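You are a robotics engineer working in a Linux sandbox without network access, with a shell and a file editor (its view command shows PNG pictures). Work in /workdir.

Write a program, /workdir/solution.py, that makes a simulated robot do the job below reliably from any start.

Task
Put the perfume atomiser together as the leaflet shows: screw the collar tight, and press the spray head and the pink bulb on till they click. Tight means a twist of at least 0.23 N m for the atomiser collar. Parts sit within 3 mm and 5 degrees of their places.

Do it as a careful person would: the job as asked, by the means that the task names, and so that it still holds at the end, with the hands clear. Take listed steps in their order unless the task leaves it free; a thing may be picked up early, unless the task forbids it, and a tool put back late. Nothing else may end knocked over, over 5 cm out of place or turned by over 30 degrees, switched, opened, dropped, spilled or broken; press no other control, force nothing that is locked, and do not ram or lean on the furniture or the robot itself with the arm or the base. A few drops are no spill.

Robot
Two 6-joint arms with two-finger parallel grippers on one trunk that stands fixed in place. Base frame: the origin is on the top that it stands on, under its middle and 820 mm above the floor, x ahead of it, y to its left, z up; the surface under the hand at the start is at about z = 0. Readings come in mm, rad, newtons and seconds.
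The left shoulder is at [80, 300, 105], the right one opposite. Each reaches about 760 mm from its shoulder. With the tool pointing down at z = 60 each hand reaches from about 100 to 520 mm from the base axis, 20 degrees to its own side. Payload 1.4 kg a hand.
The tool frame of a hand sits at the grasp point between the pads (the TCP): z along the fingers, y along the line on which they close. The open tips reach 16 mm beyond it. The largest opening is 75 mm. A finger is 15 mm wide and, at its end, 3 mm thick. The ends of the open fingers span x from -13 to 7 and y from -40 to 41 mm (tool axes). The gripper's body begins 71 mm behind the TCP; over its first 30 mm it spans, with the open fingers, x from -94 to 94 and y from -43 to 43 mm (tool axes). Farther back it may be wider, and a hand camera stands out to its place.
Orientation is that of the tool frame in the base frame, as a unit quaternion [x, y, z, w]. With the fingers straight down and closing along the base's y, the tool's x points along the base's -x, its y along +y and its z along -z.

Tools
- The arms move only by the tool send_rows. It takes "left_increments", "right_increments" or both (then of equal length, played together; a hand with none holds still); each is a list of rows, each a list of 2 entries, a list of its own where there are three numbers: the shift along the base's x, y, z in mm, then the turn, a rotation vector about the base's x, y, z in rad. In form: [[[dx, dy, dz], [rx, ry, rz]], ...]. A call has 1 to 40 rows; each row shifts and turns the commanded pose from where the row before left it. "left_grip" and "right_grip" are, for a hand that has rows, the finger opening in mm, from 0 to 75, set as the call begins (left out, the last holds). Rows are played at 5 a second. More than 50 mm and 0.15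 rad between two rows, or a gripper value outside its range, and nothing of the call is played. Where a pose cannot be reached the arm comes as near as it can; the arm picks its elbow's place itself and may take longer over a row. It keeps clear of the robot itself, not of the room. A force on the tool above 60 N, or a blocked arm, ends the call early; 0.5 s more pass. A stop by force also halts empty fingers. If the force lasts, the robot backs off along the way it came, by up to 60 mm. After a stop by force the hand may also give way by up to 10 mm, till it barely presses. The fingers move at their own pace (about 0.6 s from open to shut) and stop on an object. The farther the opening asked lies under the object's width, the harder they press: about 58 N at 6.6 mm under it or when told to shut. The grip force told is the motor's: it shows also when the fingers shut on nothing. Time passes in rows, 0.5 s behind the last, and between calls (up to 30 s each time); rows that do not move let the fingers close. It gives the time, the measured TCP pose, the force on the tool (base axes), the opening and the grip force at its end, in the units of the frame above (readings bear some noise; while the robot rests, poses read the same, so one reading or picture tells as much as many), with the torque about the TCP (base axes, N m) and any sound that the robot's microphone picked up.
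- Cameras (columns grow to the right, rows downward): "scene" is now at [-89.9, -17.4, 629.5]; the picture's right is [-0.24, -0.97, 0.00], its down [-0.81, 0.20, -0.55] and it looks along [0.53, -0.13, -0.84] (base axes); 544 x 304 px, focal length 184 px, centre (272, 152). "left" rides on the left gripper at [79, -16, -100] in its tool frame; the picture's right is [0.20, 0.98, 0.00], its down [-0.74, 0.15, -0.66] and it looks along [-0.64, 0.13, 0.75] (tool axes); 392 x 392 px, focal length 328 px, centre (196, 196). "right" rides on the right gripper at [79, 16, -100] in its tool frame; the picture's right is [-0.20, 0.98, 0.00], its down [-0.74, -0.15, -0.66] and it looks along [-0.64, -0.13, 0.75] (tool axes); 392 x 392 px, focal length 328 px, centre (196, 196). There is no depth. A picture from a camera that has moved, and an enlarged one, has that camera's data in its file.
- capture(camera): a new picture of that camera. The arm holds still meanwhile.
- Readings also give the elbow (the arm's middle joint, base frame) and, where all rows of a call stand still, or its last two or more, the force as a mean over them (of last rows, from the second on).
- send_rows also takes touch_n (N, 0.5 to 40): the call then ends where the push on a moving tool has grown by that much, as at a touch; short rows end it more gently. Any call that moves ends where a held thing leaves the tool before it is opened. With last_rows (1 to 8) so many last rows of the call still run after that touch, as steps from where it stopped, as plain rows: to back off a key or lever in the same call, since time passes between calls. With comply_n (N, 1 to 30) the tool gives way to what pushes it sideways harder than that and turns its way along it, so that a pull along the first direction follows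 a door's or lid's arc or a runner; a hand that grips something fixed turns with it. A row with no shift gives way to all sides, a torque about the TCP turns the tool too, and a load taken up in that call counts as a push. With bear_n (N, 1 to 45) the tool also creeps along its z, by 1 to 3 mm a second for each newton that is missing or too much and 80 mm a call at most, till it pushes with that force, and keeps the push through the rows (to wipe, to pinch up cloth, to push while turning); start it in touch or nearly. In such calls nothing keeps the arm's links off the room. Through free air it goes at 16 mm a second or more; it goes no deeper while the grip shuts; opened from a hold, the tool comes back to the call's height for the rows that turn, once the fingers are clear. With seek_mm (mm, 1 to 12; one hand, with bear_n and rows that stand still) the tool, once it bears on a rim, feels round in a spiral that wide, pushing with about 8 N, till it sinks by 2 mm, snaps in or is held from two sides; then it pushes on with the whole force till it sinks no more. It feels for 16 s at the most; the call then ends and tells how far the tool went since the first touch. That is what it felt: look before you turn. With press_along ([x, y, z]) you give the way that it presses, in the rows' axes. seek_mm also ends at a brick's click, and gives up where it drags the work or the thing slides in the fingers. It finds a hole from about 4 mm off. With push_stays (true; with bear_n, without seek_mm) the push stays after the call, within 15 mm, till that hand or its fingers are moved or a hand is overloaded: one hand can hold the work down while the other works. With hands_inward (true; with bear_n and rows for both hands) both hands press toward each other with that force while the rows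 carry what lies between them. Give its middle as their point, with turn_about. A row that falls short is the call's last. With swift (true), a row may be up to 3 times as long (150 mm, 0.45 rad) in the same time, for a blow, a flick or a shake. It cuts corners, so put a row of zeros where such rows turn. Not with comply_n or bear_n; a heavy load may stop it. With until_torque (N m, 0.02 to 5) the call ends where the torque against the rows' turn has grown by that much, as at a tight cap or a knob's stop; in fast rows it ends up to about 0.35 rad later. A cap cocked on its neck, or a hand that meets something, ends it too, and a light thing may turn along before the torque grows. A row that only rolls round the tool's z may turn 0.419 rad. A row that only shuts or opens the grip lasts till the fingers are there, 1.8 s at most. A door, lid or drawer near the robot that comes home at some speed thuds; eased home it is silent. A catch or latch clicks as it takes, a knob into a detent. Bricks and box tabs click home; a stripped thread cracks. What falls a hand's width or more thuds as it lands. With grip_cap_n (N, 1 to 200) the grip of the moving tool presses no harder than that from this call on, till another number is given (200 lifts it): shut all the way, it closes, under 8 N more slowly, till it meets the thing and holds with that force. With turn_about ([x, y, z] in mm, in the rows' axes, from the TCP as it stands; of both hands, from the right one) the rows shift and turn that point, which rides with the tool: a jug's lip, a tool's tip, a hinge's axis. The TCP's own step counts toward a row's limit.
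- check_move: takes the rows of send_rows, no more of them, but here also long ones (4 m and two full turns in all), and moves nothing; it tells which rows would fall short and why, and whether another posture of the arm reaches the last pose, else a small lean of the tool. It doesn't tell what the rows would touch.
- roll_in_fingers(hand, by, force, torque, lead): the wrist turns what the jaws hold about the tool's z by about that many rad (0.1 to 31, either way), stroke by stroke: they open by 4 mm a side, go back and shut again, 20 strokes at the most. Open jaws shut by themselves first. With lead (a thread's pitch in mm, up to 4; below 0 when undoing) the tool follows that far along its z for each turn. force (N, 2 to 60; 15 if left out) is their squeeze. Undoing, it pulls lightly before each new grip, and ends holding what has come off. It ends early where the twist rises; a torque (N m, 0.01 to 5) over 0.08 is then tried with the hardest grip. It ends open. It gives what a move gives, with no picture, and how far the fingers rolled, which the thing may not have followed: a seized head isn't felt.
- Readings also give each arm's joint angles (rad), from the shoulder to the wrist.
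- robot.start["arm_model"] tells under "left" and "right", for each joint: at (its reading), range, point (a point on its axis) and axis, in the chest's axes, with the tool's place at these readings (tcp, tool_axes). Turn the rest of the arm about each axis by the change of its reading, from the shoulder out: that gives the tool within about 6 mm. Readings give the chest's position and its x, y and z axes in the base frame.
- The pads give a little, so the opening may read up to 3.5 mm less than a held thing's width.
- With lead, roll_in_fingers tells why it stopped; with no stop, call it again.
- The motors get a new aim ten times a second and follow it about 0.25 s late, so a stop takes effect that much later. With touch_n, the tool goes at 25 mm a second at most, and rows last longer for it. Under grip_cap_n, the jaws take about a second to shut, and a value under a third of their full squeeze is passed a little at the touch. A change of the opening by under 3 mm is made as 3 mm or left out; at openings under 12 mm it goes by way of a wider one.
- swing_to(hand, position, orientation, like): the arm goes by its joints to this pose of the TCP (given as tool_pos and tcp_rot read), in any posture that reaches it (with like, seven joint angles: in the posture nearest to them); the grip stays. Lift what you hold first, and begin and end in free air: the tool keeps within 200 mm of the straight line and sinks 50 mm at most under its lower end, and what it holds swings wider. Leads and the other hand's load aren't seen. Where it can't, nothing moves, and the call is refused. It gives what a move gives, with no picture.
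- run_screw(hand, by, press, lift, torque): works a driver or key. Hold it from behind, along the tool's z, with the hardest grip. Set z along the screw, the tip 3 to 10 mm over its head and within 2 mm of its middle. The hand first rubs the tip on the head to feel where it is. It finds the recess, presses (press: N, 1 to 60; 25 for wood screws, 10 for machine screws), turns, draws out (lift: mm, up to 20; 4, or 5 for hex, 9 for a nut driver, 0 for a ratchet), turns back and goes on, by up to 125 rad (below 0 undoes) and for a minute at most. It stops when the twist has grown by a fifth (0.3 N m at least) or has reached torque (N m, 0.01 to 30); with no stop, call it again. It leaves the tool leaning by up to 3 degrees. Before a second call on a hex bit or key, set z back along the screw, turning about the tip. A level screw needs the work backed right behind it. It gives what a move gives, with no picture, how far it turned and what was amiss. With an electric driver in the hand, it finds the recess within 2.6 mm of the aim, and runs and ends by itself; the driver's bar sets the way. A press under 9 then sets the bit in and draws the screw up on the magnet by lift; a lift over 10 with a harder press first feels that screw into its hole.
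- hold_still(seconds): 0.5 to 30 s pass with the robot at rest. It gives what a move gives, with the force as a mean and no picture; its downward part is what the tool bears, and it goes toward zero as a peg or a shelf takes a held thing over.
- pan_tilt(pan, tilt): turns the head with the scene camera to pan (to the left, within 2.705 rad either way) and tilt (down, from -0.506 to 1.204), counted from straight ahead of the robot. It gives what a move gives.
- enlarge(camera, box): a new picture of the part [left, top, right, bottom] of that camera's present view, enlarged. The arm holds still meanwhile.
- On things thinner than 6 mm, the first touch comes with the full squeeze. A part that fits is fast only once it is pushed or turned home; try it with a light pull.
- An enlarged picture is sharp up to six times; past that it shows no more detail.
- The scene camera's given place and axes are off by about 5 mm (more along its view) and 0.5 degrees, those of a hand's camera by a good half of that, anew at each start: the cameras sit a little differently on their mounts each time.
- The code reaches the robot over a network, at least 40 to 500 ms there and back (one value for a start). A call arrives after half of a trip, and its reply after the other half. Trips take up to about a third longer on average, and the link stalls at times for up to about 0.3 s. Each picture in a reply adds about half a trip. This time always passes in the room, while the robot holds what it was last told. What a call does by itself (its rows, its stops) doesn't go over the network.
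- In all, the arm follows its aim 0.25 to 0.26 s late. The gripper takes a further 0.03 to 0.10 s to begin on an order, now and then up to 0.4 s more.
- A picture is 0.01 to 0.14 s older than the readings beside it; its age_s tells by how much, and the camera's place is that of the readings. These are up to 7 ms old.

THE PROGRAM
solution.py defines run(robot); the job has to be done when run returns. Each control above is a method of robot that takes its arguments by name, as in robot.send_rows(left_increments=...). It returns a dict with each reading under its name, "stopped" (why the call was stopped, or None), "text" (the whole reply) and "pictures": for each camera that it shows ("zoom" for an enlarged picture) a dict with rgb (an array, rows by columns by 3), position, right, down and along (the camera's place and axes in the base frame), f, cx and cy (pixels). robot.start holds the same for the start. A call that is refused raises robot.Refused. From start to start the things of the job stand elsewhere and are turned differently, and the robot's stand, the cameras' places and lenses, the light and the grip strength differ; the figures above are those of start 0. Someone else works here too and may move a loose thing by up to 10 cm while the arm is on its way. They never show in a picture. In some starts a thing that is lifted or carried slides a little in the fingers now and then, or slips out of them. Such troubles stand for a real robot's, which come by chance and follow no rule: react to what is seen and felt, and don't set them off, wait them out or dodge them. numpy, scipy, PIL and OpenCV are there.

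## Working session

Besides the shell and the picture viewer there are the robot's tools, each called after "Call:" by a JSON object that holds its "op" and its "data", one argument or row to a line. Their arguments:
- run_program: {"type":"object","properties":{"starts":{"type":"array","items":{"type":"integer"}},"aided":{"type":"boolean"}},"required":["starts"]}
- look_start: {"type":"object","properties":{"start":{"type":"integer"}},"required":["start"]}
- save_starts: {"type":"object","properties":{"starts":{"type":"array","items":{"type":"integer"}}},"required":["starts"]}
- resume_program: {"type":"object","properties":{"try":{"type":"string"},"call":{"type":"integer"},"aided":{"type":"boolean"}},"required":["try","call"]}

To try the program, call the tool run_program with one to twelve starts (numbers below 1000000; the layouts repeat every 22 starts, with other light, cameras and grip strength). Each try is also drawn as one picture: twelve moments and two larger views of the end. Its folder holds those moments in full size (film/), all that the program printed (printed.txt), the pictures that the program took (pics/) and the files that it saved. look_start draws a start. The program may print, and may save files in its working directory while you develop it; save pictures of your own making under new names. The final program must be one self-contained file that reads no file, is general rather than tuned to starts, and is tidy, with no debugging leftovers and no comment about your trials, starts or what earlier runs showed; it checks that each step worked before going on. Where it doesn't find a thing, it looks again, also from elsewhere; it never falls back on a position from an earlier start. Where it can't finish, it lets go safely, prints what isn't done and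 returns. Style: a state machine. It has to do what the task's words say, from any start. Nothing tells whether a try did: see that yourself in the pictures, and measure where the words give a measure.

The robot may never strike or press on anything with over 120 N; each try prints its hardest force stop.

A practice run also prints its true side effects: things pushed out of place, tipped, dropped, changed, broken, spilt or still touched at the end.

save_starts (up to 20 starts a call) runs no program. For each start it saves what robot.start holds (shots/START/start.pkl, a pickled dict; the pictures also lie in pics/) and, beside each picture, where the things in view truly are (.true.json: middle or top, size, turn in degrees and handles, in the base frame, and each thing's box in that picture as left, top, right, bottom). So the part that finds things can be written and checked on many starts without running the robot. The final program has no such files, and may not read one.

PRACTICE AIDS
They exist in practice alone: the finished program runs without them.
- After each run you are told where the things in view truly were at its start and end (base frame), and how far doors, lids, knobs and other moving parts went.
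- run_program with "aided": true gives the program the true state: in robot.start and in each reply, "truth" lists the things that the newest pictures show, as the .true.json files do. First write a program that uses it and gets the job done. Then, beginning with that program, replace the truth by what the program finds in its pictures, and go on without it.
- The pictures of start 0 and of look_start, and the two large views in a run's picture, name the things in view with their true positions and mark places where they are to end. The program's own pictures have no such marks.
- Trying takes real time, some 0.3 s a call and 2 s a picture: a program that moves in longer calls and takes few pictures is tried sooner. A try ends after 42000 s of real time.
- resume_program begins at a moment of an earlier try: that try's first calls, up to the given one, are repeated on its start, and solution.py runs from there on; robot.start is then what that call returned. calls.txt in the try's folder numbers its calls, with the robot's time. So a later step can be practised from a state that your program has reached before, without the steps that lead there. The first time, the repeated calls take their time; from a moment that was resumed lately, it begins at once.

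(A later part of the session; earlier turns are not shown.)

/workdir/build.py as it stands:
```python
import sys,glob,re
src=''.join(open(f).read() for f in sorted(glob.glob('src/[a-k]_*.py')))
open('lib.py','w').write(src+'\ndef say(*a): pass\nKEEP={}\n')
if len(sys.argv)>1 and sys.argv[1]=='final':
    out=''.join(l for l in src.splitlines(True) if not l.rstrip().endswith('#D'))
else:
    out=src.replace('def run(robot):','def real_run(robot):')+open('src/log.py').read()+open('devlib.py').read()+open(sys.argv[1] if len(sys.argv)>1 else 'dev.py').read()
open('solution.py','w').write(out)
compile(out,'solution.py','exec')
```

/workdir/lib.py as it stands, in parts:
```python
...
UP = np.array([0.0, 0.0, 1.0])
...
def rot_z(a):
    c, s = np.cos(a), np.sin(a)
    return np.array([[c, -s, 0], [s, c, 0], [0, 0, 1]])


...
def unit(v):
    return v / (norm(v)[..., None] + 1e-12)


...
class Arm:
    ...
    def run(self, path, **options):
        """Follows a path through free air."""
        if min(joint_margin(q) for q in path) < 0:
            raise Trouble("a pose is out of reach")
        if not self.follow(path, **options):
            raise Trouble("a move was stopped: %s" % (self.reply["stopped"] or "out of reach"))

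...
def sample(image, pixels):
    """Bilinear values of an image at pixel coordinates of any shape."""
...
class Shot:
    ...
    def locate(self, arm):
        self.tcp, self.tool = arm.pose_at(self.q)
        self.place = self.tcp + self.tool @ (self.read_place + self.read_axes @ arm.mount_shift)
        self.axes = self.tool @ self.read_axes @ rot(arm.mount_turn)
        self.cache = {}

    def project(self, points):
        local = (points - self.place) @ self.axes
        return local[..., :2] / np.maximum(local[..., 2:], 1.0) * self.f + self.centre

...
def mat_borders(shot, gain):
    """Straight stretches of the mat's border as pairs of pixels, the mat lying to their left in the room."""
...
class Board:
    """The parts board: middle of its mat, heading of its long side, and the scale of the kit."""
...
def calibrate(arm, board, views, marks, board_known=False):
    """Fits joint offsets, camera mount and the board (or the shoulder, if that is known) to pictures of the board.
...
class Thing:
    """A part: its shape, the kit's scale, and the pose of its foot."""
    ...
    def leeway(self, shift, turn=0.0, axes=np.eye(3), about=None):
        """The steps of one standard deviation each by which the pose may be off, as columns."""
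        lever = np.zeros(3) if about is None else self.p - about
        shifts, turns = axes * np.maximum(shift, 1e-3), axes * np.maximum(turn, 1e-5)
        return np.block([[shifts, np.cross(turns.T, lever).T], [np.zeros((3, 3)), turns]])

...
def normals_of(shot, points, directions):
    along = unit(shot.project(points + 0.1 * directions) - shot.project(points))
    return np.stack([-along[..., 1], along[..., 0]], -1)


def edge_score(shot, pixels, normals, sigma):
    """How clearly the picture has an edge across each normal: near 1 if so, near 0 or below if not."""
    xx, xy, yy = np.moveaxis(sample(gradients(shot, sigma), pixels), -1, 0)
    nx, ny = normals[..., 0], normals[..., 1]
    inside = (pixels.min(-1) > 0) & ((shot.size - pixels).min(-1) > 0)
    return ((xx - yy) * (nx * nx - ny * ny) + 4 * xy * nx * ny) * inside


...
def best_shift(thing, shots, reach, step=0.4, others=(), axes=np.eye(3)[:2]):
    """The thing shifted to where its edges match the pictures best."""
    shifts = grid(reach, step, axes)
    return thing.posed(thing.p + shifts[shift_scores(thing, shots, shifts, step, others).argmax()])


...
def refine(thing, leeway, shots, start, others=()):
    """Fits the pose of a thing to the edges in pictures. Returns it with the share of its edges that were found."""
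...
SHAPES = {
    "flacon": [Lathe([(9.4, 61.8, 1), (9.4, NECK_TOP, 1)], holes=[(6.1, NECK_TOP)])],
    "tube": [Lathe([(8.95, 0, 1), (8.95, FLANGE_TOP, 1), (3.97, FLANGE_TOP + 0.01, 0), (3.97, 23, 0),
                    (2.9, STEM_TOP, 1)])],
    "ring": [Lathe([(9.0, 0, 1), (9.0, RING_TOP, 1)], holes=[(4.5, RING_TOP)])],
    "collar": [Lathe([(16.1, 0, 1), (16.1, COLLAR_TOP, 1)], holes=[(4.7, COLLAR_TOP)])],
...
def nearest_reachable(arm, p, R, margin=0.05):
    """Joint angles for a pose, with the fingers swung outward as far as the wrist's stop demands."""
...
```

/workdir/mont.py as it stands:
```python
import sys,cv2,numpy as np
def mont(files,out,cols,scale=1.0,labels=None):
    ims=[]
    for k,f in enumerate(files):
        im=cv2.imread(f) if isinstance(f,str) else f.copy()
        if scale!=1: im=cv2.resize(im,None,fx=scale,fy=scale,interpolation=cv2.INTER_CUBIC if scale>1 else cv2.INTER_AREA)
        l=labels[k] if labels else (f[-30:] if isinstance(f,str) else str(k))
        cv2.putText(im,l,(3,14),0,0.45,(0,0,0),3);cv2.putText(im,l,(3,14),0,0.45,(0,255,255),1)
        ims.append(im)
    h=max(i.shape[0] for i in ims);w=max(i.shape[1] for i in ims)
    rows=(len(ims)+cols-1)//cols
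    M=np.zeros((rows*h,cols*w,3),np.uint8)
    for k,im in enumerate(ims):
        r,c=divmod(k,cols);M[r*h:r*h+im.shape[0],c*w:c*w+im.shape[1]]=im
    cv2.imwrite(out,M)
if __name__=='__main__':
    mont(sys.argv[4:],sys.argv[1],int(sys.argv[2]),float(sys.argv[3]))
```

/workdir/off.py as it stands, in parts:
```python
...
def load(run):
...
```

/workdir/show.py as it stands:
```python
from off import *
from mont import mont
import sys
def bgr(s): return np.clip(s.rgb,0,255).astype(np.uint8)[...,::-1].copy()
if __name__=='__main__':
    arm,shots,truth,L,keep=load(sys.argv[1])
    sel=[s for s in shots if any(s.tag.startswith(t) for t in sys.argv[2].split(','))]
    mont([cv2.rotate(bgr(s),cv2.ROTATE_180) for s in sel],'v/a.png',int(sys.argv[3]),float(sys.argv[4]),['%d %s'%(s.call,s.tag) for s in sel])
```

```bash
cd /workdir && ./sy; rm -f v/a.png; python3 show.py 031 pre,held,peg,target,hover,x,end 7 .5
```

```text
[1] press 6 tcp [280.97 -37.66 112.49] off [ 0.36 0.89 -0.13] F [0.1 0.2 7.9] T [0.07 0.02 0.04] open 16.70 58.70
[2] spray head [260, -50, 113] -33 1 [98, 129]
[3] press 9 tcp [280.64 -37.57 111.83] off [ 0.03 0.98 -0.78] F [ 0.7 -1.3 10.4] T [ 0.07 -0.02 0.04] open 16.70 58
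[4] spray head [260, -50, 113] -33 1 [97, 128]
[5] press 12 tcp [280.44 -37.78 110.71] off [-0.17 0.78 -1.91] F [-1. -1.3 12.7] T [ 0.15 -0.06 0.02] open 16.70 59
[6] spray head [260, -50, 112] -33 1 [96, 127]
[7] press 15 tcp [280.82 -37.32 107.29] off [ 0.2 1.23 -5.33] F [ 0.5 -1.1 14. ] T [ 0.11 -0.04 0.07] open 16.70 58.40 {'heard': 'snap'}
[8] spray head [261, -50, 109] -33 1 [93, 124]
[10] held head [-0.36 -0.42 19.9 ] was [-0.4 -0.31 19.34] axis [ 0.12 -0.62 -100. ] [ -0.93 -0.61 -99.99] 0.74
[11] Traceback (most recent call last):
 File "solution.py", line 1011, in run
 try: dev(rec)
 ~~~^^^^^
 File "solution.py", line 1148, in dev
 arm.grip(40); arm.shift(UP * 20, step=7); h = relook(job, h, ([2, 2, 1], [.002, .002, .05])); tell('head', 'flacon')
 ~~~~~~~~~^^^^^^^^^^^^^^^^^
 File "solution.py", line 268, in shift
 self.move(self.aimed_pose[0] + by, None, step, **options)
 ~~~~~~~~~^^^^^^^^^^^^^^^^^^^^^^^^^^^^^^^^^^^^^^^^^^^^^^^^
 File "solution.py", line 265, in move
 self.run(self.line(np.asarray(p, float), R, step), **options)
 ~~~~~~~~^^^^^^^^^^^^^^^^^^^^^^^^^^^^^^^^^^^^^^^^^^^^^^^^^^^^^
 File "solution.py", line 260, in run
 raise Trouble("a pose is out of reach")
<run_path>.Trouble: a pose is out of reach
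```

View /workdir/v/a.png

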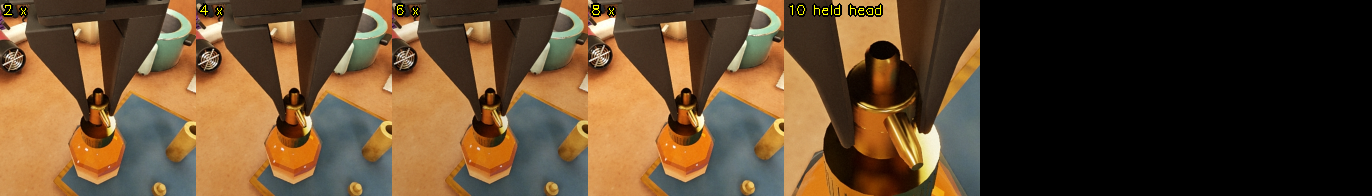

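```bash
cd /workdir && cat >> devlib.py <<'E'
def rise(arm, h):
    p, R = arm.aimed_pose
    arm.run([nearest_reachable(arm, p + UP * z, R, .02) for z in np.linspace(0, h, int(h / 7) + 2)[1:]])
E
sed -i 's/arm.shift(UP \* 20, step=7)/rise(arm, 25)/g' dev8.py; python3 build.py dev8.py
```

```text
(no output)
```

Call:
{"op": "resume_program", "data": {
  "try": "030_start1",
  "call": 310,
  "aided": true
}}

```text
start 1: the program ran to its end; ended at 677 s after 93 calls; force stops 0; side effects: none; picture: runs/032_start1/film.png
truly, at the start (base frame, mm): cut glass flacon middle [269.0, -51.0, 39.0], turned -136.0 degrees; atomiser collar middle [374.0, -251.0, 10.0], turned -177.0 degrees; atomiser bulb middle [300.0, -358.0, 38.0], turned -90.0 degrees; hair dryer switch middle [365.0, 291.0, 40.0], turned to -0.0 degrees (shut 0.0, open 50.0); hot roller middle [372.0, 348.0, 22.0], turned 90.0 degrees; hair dryer middle [348.0, 258.0, 28.0], turned -90.0 degrees; roller heater lid middle [537.0, 244.0, 94.0], turned to -0.0 degrees (shut 0.0, open 95.0); nail lamp button middle [561.0, -246.0, 101.0], slid to -0.0 (shut 0.0, open 3.0); roller heater switch middle [468.0, 169.0, 21.0], turned to -0.0 degrees (shut 0.0, open 50.0); atomiser parts board middle [306.0, -210.0, 27.0], turned -90.0 degrees; roller heater middle [538.0, 244.0, 27.0], turned -90.0 degrees; cleaner start button middle [445.0, 439.0, 17.0], slid to -0.0 (shut 0.0, open 3.0); nail lamp middle [541.0, -191.0, 45.0], turned -90.0 degrees; curling wand cord middle [557.0, -417.0, 41.0]; toothbrush charger middle [567.0, -371.0, 9.0], turned -90.0 degrees; hair dryer cord middle [584.0, 391.0, 48.0]
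truly, at the end (base frame, mm): cut glass flacon middle [265.0, -44.0, 39.0], turned -164.0 degrees; dip tube middle [265.0, -43.0, 62.0], turned -107.0 degrees; atomiser collar middle [265.0, -44.0, 78.0], turned 21.0 degrees; spray head middle [262.0, -48.0, 108.0], turned -32.0 degrees; atomiser bulb middle [264.0, -42.0, 140.0], turned -26.0 degrees; hair dryer switch middle [365.0, 291.0, 40.0], turned to -0.0 degrees (shut 0.0, open 50.0); hair dryer middle [348.0, 258.0, 28.0], turned -90.0 degrees; hot roller middle [372.0, 348.0, 22.0], turned 90.0 degrees; wax heat dial middle [441.0, 19.0, 32.0], turned to 0.0 degrees (shut 0.0, open 140.0); roller heater lid middle [537.0, 244.0, 94.0], turned to -0.0 degrees (shut 0.0, open 95.0); atomiser parts board middle [308.0, -207.0, 27.0], turned -89.0 degrees; roller heater switch middle [468.0, 169.0, 21.0], turned to -0.0 degrees (shut 0.0, open 50.0); cleaner start button middle [445.0, 439.0, 17.0], slid to -0.0 (shut 0.0, open 3.0); roller heater middle [538.0, 244.0, 27.0], turned -90.0 degrees; ultrasonic cleaner lid middle [517.0, 489.0, 92.0], turned to -0.0 degrees (shut 0.0, open 100.0); wax warmer middle [529.0, 19.0, 30.0], turned -90.0 degrees
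truly, parts that move: hair dryer switch turns from 0 (shut) to 50 (open) degrees: -0 at the start, -0 to -0 on the way, -0 at the end; roller heater lid turns from 0 (shut) to 95 (open) degrees: -0 at the start, -0 to -0 on the way, -0 at the end; nail lamp button slides from 0 (shut) to 3 (open) mm: -0 at the start, -0 to -0 on the way, -0 at the end; roller heater switch turns from 0 (shut) to 50 (open) degrees: -0 at the start, -0 to -0 on the way, -0 at the end; cleaner start button slides from 0 (shut) to 3 (open) mm: -0 at the start, -0 to -0 on the way, -0 at the end; ultrasonic cleaner lid turns from 0 (shut) to 100 (open) degrees: -0 at the start, -0 to -0 on the way, -0 at the end; wide middle drawer slides from 0 (shut) to 240 (open) mm: 0 at the start, 0 to 0 on the way, 0 at the end; roller drawer slides from 0 (shut) to 240 (open) mm: 0 at the start, 0 to 0 on the way, 0 at the end
```

```bash
cd /workdir && ./sy | tail -n +7; rm -f v/a.png; python3 show.py 032 pre,held,peg,target,hover,x,end 7 .5
```

```text
[7] press 15 tcp [280.83 -37.32 107.75] off [ 0.22 1.23 -4.87] F [-0.4 -0.2 13.6] T [ 0.04 -0.04 0.04] open 16.70 58.90 {'heard': 'snap'}
[8] spray head [261, -50, 109] -33 1 [93, 125]
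[10] held head [-0.71 -0.3 19.84] was [-0.4 -0.31 19.34] axis [ 0.32 -0.78 -100. ] [ -0.93 -0.61 -99.99] 0.70
[13] re [280.73 -38.21 88.76] [-0.24 -0.09 0.18] [ 1.03 1.56 99.98] 0.88
[13] spray head [260, -50, 109] -32 1 [93, 125]
[13] flacon [264, -45, 39] -164 0 [0, 79]
[14] CHECKPOINT head
[14] yaw 0 12.00
[17] pre bulb [4.15 1.33 0.02] 0.83
[21] at grasp tcp [ 326.21 -351.99 44.03] off [ 0.71 -0.3 -0.38] F [ 0. -0.2 1.7] T [0.02 0.06 0.06] open 59.70 0
[22] gripped tcp [ 326.21 -352.1 44.03] off [ 0.71 -0.41 -0.38] F [-0.8 -0.9 1.3] T [0.03 0.04 0.05] open 36.10 11.20
[23] lifted tcp [ 326.75 -351.02 70.5 ] off [1.25 0.67 1.09] F [ 0.5 -0.5 -2.8] T [ 0.03 -0.07 0. ] open 36.10 11
[24] held bulb [11.99 -0.44 35.2 ] was [11.89 0.26 35.8 ] axis [-30.66 -0.96 -95.18] [-29.61 -0.27 -95.51] 0.83
[24] bulb [304, -355, 64] -90 0 [37, 92]
[29] held bulb [12.18 -0.43 34.99] was [11.99 -0.44 35.2 ] axis [-31.09 -0.94 -95.04] [-30.66 -0.96 -95.18] 0.77
[30] target [282.45 -38.78 88.89] [ 1.71 -0.57 0.12] 0.86 free [282.4 -38.82 88.99]
[40] hover tcp [281.68 -37.61 162.08] off [-0.52 0.11 1.11] F [ 0. -0.6 1.4] T [-0.01 0.05 0.08] open 35.70 9.90
[42] dipped tcp [283.56 -35.21 158.2 ] off [0.31 1.27 7.62] F [-2. -2.7 4.5] T [-0.01 0.05 0.04] open 35.70 10.50
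[43] bulb [266, -41, 152] -26 2 [124, 180]
[43] dip tube [264, -44, 62] -107 0 [20, 104]
[43] depth -0.99
[46] held bulb [11.79 -0.65 35.4 ] was [12.18 -0.43 34.99] axis [-33.81 -1.16 -94.1 ] [-31.09 -0.94 -95.04] 0.60
[47] target [281.09 -38. 89.87] [-1.35 0.78 0. ] 0.84 free [281.42 -37.72 89.16]
[55] hover tcp [279.26 -37.84 161.33] off [-0.31 0.12 -0.87] F [-0.9 -2.9 0.1] T [-0.02 0.04 0.03] open 35.70 9.70
[57] dipped tcp [279.19 -36.98 158.22] off [-1.45 -0.31 6.4 ] F [-1.2 -3.1 4.9] T [0. 0.01 0.09] open 35.70 9.90
[58] bulb [262, -44, 152] -26 2 [124, 181]
[58] dip tube [264, -44, 62] -107 0 [20, 105]
[58] depth 0.22
[61] held bulb [13.12 -0.35 35.84] was [11.79 -0.65 35.4 ] axis [-38.14 -1.11 -92.43] [-33.81 -1.16 -94.1 ] 0.78
[62] target [281.47 -37.54 89.66] [0.37 0.46 0. ] 0.85 free [281.28 -37.7 89.98]
[70] hover tcp [280.41 -38.39 162.71] off [ 0.66 -0.2 -0.12] F [ 0.2 -1.1 1. ] T [-0.06 0.06 0.06] open 35.70 9.70
[72] dipped tcp [281.37 -37.11 153.34] off [ 0.55 -0.21 0.88] F [0.5 0.6 1.4] T [-0.02 0.07 0.08] open 35.70 10.20
[73] bulb [264, -43, 147] -26 2 [118, 176]
[73] dip tube [265, -44, 62] -107 0 [20, 105]
[73] depth 5.75
[74] CHECKPOINT bulb on
[75] hard tcp [281.49 -36.8 151.82] off [ 0.66 0.1 -0.64] F [-0.9 -0.3 0.6] T [ 0.01 -0.02 0.06] open 35.70 59.40
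[76] press 6 tcp [280.43 -36.86 148.63] off [-0.39 0.03 -3.83] F [ 0.9 -1.2 6. ] T [-0.02 0.05 0.07] open 35.70 58.90
[77] bulb [263, -43, 142] -26 2 [114, 171]
[78] press 9 tcp [280.63 -36.66 148.32] off [-0.19 0.23 -4.13] F [-0.2 -0.8 9.4] T [-0.04 0.06 0.05] open 35.70 59.10
[79] bulb [264, -43, 142] -26 2 [114, 170]
[80] press 12 tcp [280.92 -36.46 147.19] off [ 0.09 0.44 -5.27] F [ 0.2 -1.6 12.6] T [ 0.12 -0.02 0.03] open 35.70 59
[81] bulb [264, -43, 141] -26 2 [113, 170]
[82] press 15 tcp [281.02 -36.46 146.69] off [ 0.2 0.43 -5.77] F [-1.1 -1.5 13.9] T [ 0.04 -0.01 0.04] open 35.70 58.50
[83] bulb [264, -43, 141] -26 2 [113, 169]
[84] press 18 tcp [281.34 -36.47 146.38] off [ 0.51 0.43 -6.07] F [-0.8 -1.4 16.4] T [-0.01 -0.01 0.06] open 35.70 59.10
[85] bulb [264, -43, 141] -26 1 [113, 169]
[86] press 21 tcp [281.87 -36.58 145.78] off [ 1.04 0.31 -6.68] F [-1.3 -0.8 20.9] T [-0.01 0.03 0.01] open 35.70 59.30
[87] bulb [264, -42, 141] -26 1 [112, 169]
[88] press 24 tcp [281.4 -36.04 142.4 ] off [ 0.58 0.85 -10.05] F [ 0. -2.3 22.8] T [ 0.07 -0.02 0.02] open 35.70 59 {'heard': 'snap'}
[89] bulb [264, -42, 140] -26 1 [111, 168]
[93] bulb [264, -42, 140] -26 1 [112, 168]
[93] spray head [262, -48, 108] -32 1 [92, 123]
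```

View /workdir/v/a.png

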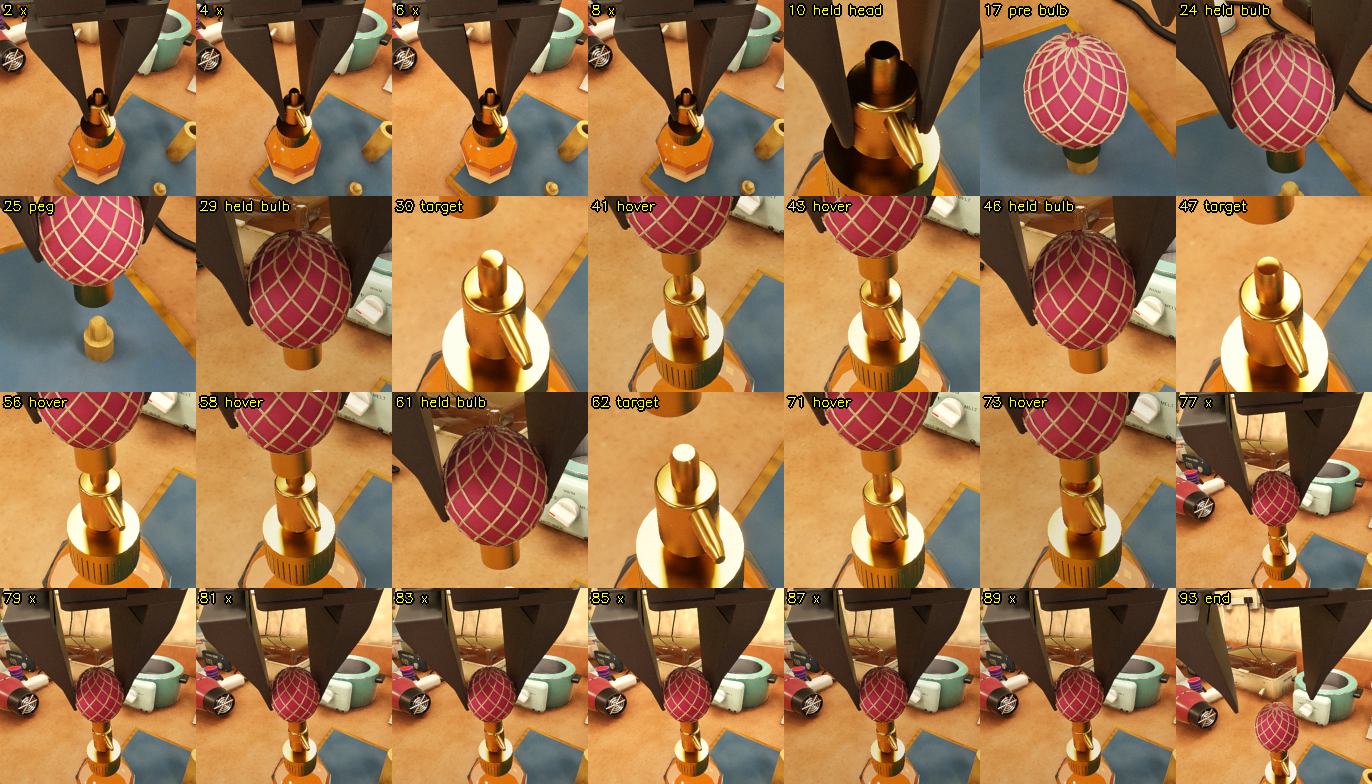

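```bash
cd /workdir
python3 - <<'E'
from off import *
from mont import mont
from show import bgr
ims=[];lab=[]
for r in ['012_start1','012_start3','012_start5','012_start4','012_start14','012_start17','016_start1']:
    arm,shots,truth,L,keep=load(r)
    print(r,len(shots),[ (s.tag,s.kind[0]) for s in shots][8:24], list(keep.keys()))
E
python3 - <<'E'
import json,glob,numpy as np
for i in range(22):
    T={}
    for f in glob.glob('/workdir/shots/%d/pics/*.true.json'%i):
        d=json.load(open(f)); d=d if isinstance(d,list) else d.get('things',d)
        for t in d: T[t['name']]=t
    b=T.get('atomiser parts board'); f=T.get('cut glass flacon'); c=T.get('atomiser collar')
    print(i,b and (b['centre'][:2],b['yaw']),f and (f['centre'][:2],f['yaw'],f['tilt'],round(np.hypot(f['centre'][0]-60,f['centre'][1]+300))),c and (c['centre'][:2],c['tilt']))
E
```

```text
012_start1 39 [('survey', 'c'), ('survey', 'c'), ('survey', 'c'), ('survey', 'c'), ('survey', 'c'), ('tip1', 'e'), ('tip-1', 'e'), ('tip1', 'e'), ('tip-1', 'e'), ('tip-1', 'e'), ('flacon', 'e'), ('neck', 'e'), ('flacon', 'e'), ('neck', 'e'), ('flacon', 'e'), ('neck', 'e')] ['shots', 'cal', 'places']
012_start3 38 [('survey', 'c'), ('survey', 'c'), ('survey', 'c'), ('survey', 'c'), ('survey', 'c'), ('tip1', 'e'), ('tip-1', 'e'), ('tip1', 'e'), ('tip-1', 'e'), ('flacon', 'e'), ('neck', 'e'), ('flacon', 'e'), ('neck', 'e'), ('flacon', 'e'), ('neck', 'e'), ('tube', 'e')] ['shots', 'cal', 'places']
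012_start5 44 [('survey', 'c'), ('survey', 'c'), ('survey', 'c'), ('survey', 'c'), ('survey', 'c'), ('tip1', 'e'), ('tip1', 'e'), ('tip1', 'e'), ('tip-1', 'e'), ('tip-1', 'e'), ('tip-1', 'e'), ('tip1', 'e'), ('tip1', 'e'), ('tip1', 'e'), ('tip-1', 'e'), ('flacon', 'e')] ['shots', 'cal', 'places']
012_start4 16 [('survey', 'c'), ('survey', 'c'), ('survey', 'c'), ('survey', 'c'), ('survey', 'c'), ('tip1', 'e'), ('tip1', 'e'), ('tip-1', 'e')] ['shots', 'cal', 'places']
012_start14 15 [('survey', 'c'), ('survey', 'c'), ('survey', 'c'), ('survey', 'c'), ('tip1', 'e'), ('tip-1', 'e'), ('tip-1', 'e')] ['shots', 'cal', 'places']
012_start17 15 [('survey', 'c'), ('survey', 'c'), ('survey', 'c'), ('survey', 'c'), ('survey', 'c'), ('tip1', 'e'), ('tip-1', 'e')] ['shots', 'cal', 'places']
016_start1 43 [('survey', 'c'), ('survey', 'c'), ('mark', 'e'), ('mark', 'e'), ('mark', 'e'), ('mark', 'e'), ('mark', 'e'), ('mark', 'e'), ('flacon', 'e'), ('flacon', 'e'), ('collar', 'e'), ('collar', 'e'), ('pre tube', 'e'), ('held tube', 'e'), ('tube whole', 'e'), ('held tube', 'e')] ['shots', 'cp']
0 None ([265.0, -125.0], 137.0, 0, 270) ([275.0, -312.0], 0)
1 ([306.0, -210.0], -90.0) ([269.0, -51.0], -136.0, 0, 325) ([374.0, -251.0], 0)
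2 ([331.0, -214.0], -80.0) ([343.0, -34.0], 150.0, 0, 388) ([254.0, -235.0], 0)
3 ([304.0, -244.0], -97.0) ([288.0, -25.0], -153.0, 10, 357) ([227.0, -268.0], 0)
4 ([346.0, -116.0], -76.0) ([291.0, -146.0], -153.0, 0, 278) ([370.0, 58.0], 0)
5 ([302.0, -160.0], -97.0) ([285.0, -150.0], -9.0, 0, 270) ([352.0, 22.0], 23)
6 None ([258.0, -47.0], 38.0, 0, 321) ([385.0, -44.0], 0)
7 None ([270.0, -40.0], 62.0, 0, 334) ([393.0, 37.0], 0)
8 ([357.0, -173.0], -76.0) ([361.0, 12.0], 168.0, 0, 434) ([292.0, -213.0], 0)
9 None ([324.0, -30.0], 177.0, 0, 378) None
10 ([334.0, -157.0], -81.0) ([361.0, 15.0], -122.0, 0, 436) ([360.0, -129.0], 0)
11 None ([231.0, -71.0], -153.0, 0, 286) ([365.0, -21.0], 0)
12 None ([296.0, -175.0], 99.0, 0, 267) ([231.0, -139.0], 0)
13 None ([362.0, -81.0], 64.0, 0, 373) ([323.0, -184.0], 0)
14 ([328.0, -121.0], -75.0) ([383.0, -100.0], 161.0, 0, 380) ([370.0, -187.0], 0)
15 ([307.0, -111.0], -84.0) ([331.0, -90.0], -155.0, 0, 343) ([369.0, 15.0], 0)
16 ([260.0, -337.0], -100.0) ([333.0, -180.0], 163.0, 0, 298) ([339.0, -349.0], 0)
17 ([257.0, -258.0], -98.0) ([280.0, -99.0], 1.0, 0, 298) ([270.0, -336.0], 0)
18 ([304.0, -219.0], -83.0) ([329.0, -49.0], -94.0, 0, 368) ([252.0, -85.0], 0)
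19 None ([310.0, -28.0], -97.0, 0, 369) ([386.0, -121.0], 0)
20 ([302.0, -216.0], -96.0) ([316.0, -45.0], -112.0, 0, 361) ([353.0, -256.0], 0)
21 None ([345.0, -168.0], 93.0, 0, 314) ([226.0, -69.0], 0)
```

```bash
cd /workdir && rm -f v/a.png; python3 - <<'E'
from off import *
from mont import mont
from show import bgr
ims=[];lab=[]
for r in ['012_start1','012_start3','012_start5']:
    arm,shots,truth,L,keep=load(r)
    print(truth['cut glass flacon'], keep['places'].get('flacon') if isinstance(keep['places'],dict) else keep['places'], keep['cal'])
    for s in shots:
        if s.tag=='flacon': ims.append(cv2.rotate(bgr(s),cv2.ROTATE_180)); lab.append(r[4:]+' %d'%s.call)
mont(ims,'v/a.png',3,1.0,lab)
E
```

```text
{'name': 'cut glass flacon', 'centre': [269.0, -51.0, 39.0], 'size': [59.0, 59.0, 78.0], 'yaw': -136.0, 'tilt': 0, 'foot_top_z': [0.0, 79.0]} [286.74 -44.91  -2.84] (array([-0.  ,  0.  , -0.01, -0.08, -0.05, -0.05]), array([ 0.15, -1.49,  1.31]), array([0., 0., 0.]), array([ 324.76, -203.67,   -2.77]), np.float64(-1.5643580293750552), np.float64(1.0087635445631677), array([0.69, 0.79, 0.88], dtype=float32))
{'name': 'cut glass flacon', 'centre': [288.0, -25.0, 41.0], 'size': [58.0, 58.0, 77.0], 'yaw': -153.0, 'tilt': 10, 'foot_top_z': [-4.0, 86.0]} [281.56 -19.15  -6.57] (array([-0.  ,  0.01,  0.  ,  0.  , -0.06, -0.05]), array([ 0.07,  1.83, -2.55]), array([-0.,  0., -0.]), array([ 301.08, -237.86,    4.35]), np.float64(-1.676898963852047), np.float64(0.9892757766084168), array([0.78, 0.86, 0.93], dtype=float32))
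{'name': 'cut glass flacon', 'centre': [285.0, -150.0, 35.0], 'size': [56.0, 56.0, 73.0], 'yaw': -9.0, 'tilt': 0, 'foot_top_z': [-2.0, 72.0]} [ 281.71 -144.68   -2.17] (array([-0.  ,  0.  ,  0.  , -0.  , -0.03,  0.02]), array([-0.87,  0.25, -6.57]), array([0., 0., 0.]), array([ 298.74, -154.62,   -1.66]), np.float64(-1.689752920192677), np.float64(0.9394063622179981), array([0.74, 0.89, 0.91], dtype=float32))
```

View /workdir/v/a.png

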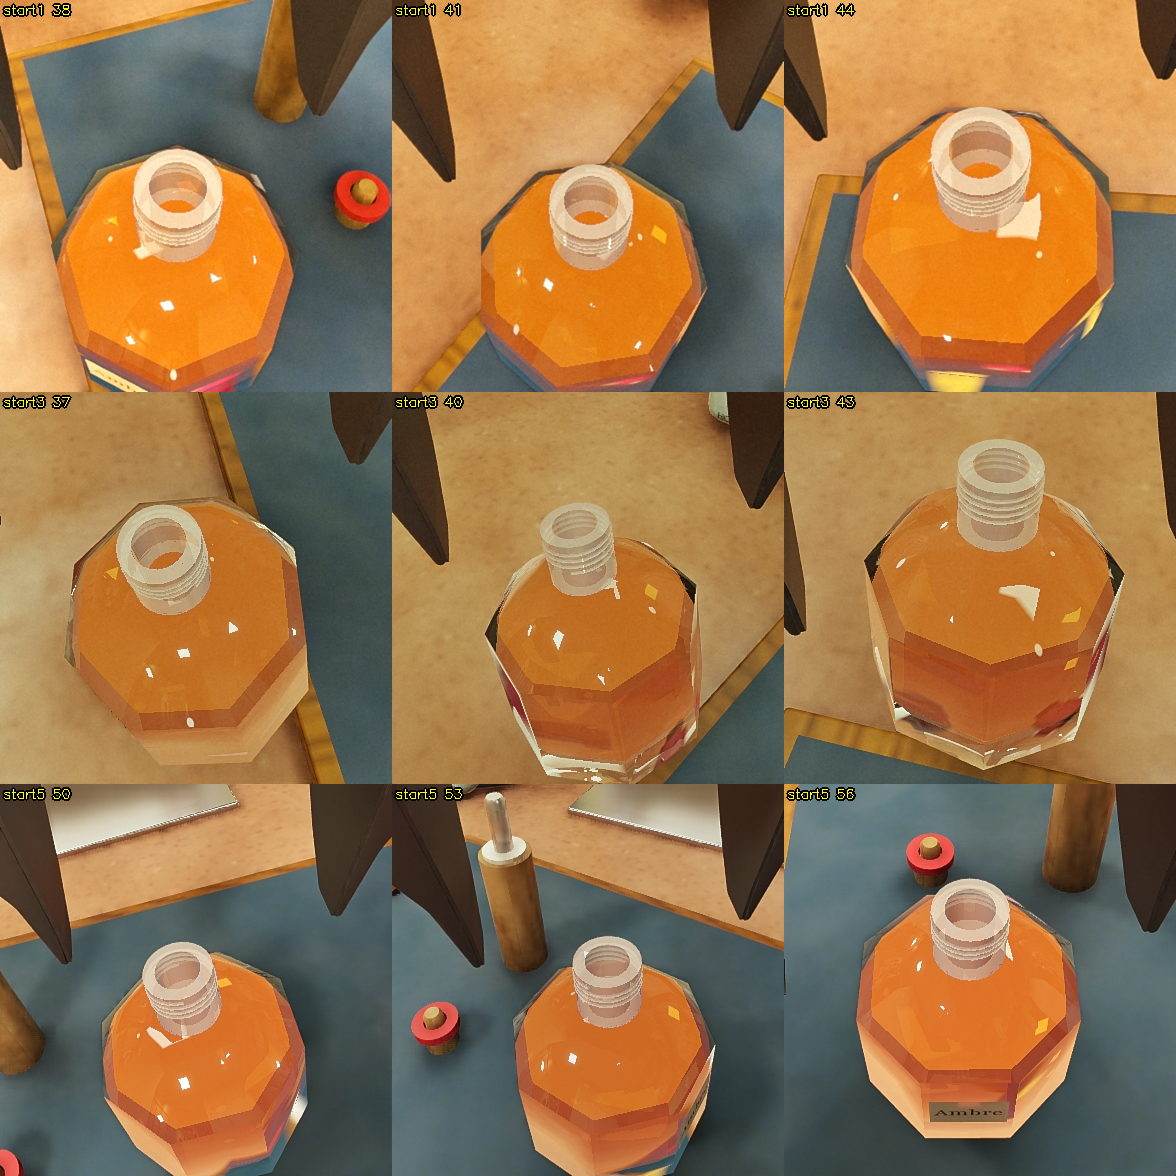

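```bash
cd /workdir && rm -f v/a.png; cat > st6.py <<'E'
from off import *
from mont import mont
from show import bgr
from scipy.optimize import minimize
def octa(r,z,yaw,faces=range(8)):
    P=[];D=[]
    for k in faces:
        R=rot_z(yaw+k*np.pi/4)
        for t in np.linspace(-.36,.36,9): P.append(R@[r,t*r,z]); D.append(R[:,1])
    return np.array(P),np.array(D)
ims=[]
for r in ['012_start5','012_start1']:
    arm,shots,truth,L,keep=load(r)
    cal=keep['cal']; gain=cal[6]
    sv=[s for s in shots if s.tag=='survey']; views=[(s,mat_borders(s,gain)) for s in sv]
    board,mis=calibrate(arm,Board(cal[3],cal[4],cal[5]),views,[])
    for s in shots: s.locate(arm)
    S=[s for s in shots if s.tag in('flacon',)]; N=[s for s in shots if s.tag in('neck',)]
    sc=board.scale; t=Thing(SHAPES['flacon'],sc,np.r_[keep['places']['flacon'][:2],board.middle[2]])
    f,sh=refine(t,t.leeway([3,3,2],.002),N,best_shift(t,N,12)); print(r,sc,f.p,sh)
    F=[refine(f,f.leeway([1,1,.2],.002),[s],f)[0] for s in S]
    yaw0=np.radians(truth['cut glass flacon']['yaw']-truth['atomiser parts board']['yaw'])+board.yaw
    def score(rad,z,yaw,near=False):
        tot=0
        for s,f in zip(S,F):
            P,D=octa(rad,z,yaw); k=(unit(P*[1,1,0])@unit((s.place-f.p)*[1,1,0]))>(0.5 if near else -.1)
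            P=f.p+sc*P[k];D=D[k]
            tot+=edge_score(s,s.project(P),normals_of(s,P,D),1.0).mean()
        return tot/len(S)
    Rs=np.arange(22,33,.25);Zs=np.arange(-2,56,.5)
    M=np.array([[score(a,z,yaw0,z<30) for a in Rs] for z in Zs])
    from scipy.ndimage import maximum_filter
    pk=np.argwhere((M==maximum_filter(M,5))&(M>.25))
    for i,j in pk:
        x=minimize(lambda x:-score(x[0],x[1],x[2]/30,x[1]<30),[Rs[j],Zs[i],yaw0*30],method='Nelder-Mead',options=dict(initial_simplex=np.array([Rs[j],Zs[i],yaw0*30])+np.r_[np.zeros((1,3)),np.eye(3)*.3]))
        print('  r %.2f z %.2f dyaw %.1f score %.2f'%(x.x[0],x.x[1],np.degrees(x.x[2]/30-yaw0),-x.fun))
    for s,f in zip(S,F):
        R=rot_z(yaw0-np.pi/2); y,z=np.meshgrid(np.arange(-20,20,.125),np.arange(50,-2,-.125))
        P=f.p+sc*np.stack([29.3+0*y,y,z],-1)@R.T
        ims.append(np.clip(sample(s.rgb,s.project(P)),0,255).astype(np.uint8)[...,::-1])
cv2.imwrite('v/a.png',np.hstack([ims[1],ims[2],ims[3]]))
E
python3 st6.py
```

```text
012_start5 0.9374161255919734 [ 283.43 -144.82   -1.46] 0.6951984419089682
  r 27.33 z -1.96 dyaw 0.2 score 0.43
  r 26.26 z -0.78 dyaw -0.3 score 0.29
  r 22.49 z 3.01 dyaw -0.1 score 0.43
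  r 25.23 z 5.41 dyaw 1.1 score 0.47
  r 29.50 z 8.48 dyaw 0.2 score 0.63
  r 29.79 z 10.01 dyaw 0.2 score 0.62
  r 21.75 z 10.67 dyaw 1.3 score 0.35
  r 26.31 z 13.09 dyaw 0.3 score 0.58
  r 22.80 z 13.71 dyaw -0.9 score 0.34
  r 23.93 z 16.16 dyaw 1.1 score 0.35
  r 24.28 z 17.28 dyaw 1.1 score 0.36
  r 28.48 z 19.15 dyaw -0.2 score 0.53
  r 23.31 z 20.98 dyaw 0.1 score 0.37
  r 32.51 z 24.06 dyaw -0.1 score 0.44
  r 24.98 z 24.51 dyaw 0.2 score 0.41
  r 26.06 z 27.26 dyaw -0.4 score 0.42
  r 28.22 z 26.99 dyaw 0.1 score 0.43
  r 26.70 z 28.04 dyaw -2.2 score 0.43
  r 32.49 z 28.53 dyaw 0.2 score 0.45
  r 24.65 z 28.62 dyaw 0.9 score 0.31
  r 28.81 z 32.82 dyaw 0.8 score 0.37
  r 27.61 z 36.49 dyaw -0.1 score 0.44
  r 27.22 z 38.27 dyaw -0.1 score 0.45
  r 30.81 z 38.11 dyaw -1.2 score 0.52
  r 28.21 z 40.74 dyaw 0.3 score 0.40
  r 29.45 z 46.54 dyaw -0.5 score 0.71
  r 25.96 z 46.85 dyaw -0.1 score 0.78
  r 28.35 z 52.61 dyaw -0.3 score 0.42
  r 32.27 z 53.22 dyaw 0.5 score 0.28
012_start1 1.0045002104091483 [285.95 -44.7   -1.34] 0.6167471819645732
  r 27.30 z 0.29 dyaw 0.8 score 0.27
  r 21.83 z -0.57 dyaw 0.2 score 0.38
  r 27.52 z 1.26 dyaw 2.2 score 0.31
  r 25.69 z 3.09 dyaw -0.4 score 0.30
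  r 29.31 z 2.82 dyaw 0.8 score 0.28
  r 27.80 z 4.67 dyaw 1.7 score 0.30
  r 29.18 z 6.47 dyaw 0.3 score 0.28
  r 23.23 z 7.23 dyaw 0.3 score 0.43
  r 29.39 z 9.42 dyaw -1.3 score 0.32
  r 22.77 z 12.52 dyaw -0.0 score 0.30
  r 24.27 z 13.56 dyaw 0.1 score 0.42
  r 25.76 z 13.41 dyaw 0.1 score 0.46
  r 29.04 z 15.45 dyaw 0.2 score 0.32
  r 23.41 z 16.43 dyaw 0.6 score 0.32
  r 25.81 z 16.36 dyaw 0.1 score 0.46
  r 23.48 z 16.73 dyaw 0.5 score 0.32
  r 26.53 z 17.70 dyaw -0.2 score 0.46
  r 29.27 z 20.61 dyaw 0.1 score 0.33
  r 26.36 z 23.35 dyaw 0.0 score 0.51
  r 22.00 z 24.04 dyaw 0.2 score 0.28
  r 26.65 z 25.59 dyaw -1.0 score 0.55
  r 28.31 z 28.01 dyaw -1.4 score 0.56
  r 30.07 z 27.26 dyaw -0.1 score 0.44
  r 27.03 z 28.10 dyaw 0.1 score 0.56
  r 22.99 z 30.00 dyaw 0.6 score 0.34
  r 30.11 z 27.60 dyaw -0.1 score 0.44
  r 27.35 z 29.96 dyaw -0.1 score 0.57
  r 28.57 z 29.98 dyaw -0.3 score 0.58
  r 28.65 z 30.84 dyaw -0.0 score 0.52
  r 28.52 z 35.50 dyaw 0.3 score 0.50
  r 30.44 z 40.04 dyaw -0.1 score 0.60
  r 29.71 z 46.38 dyaw 0.3 score 0.82
  r 25.94 z 47.40 dyaw 0.2 score 0.73
  r 27.86 z 55.70 dyaw 0.2 score 0.34
```

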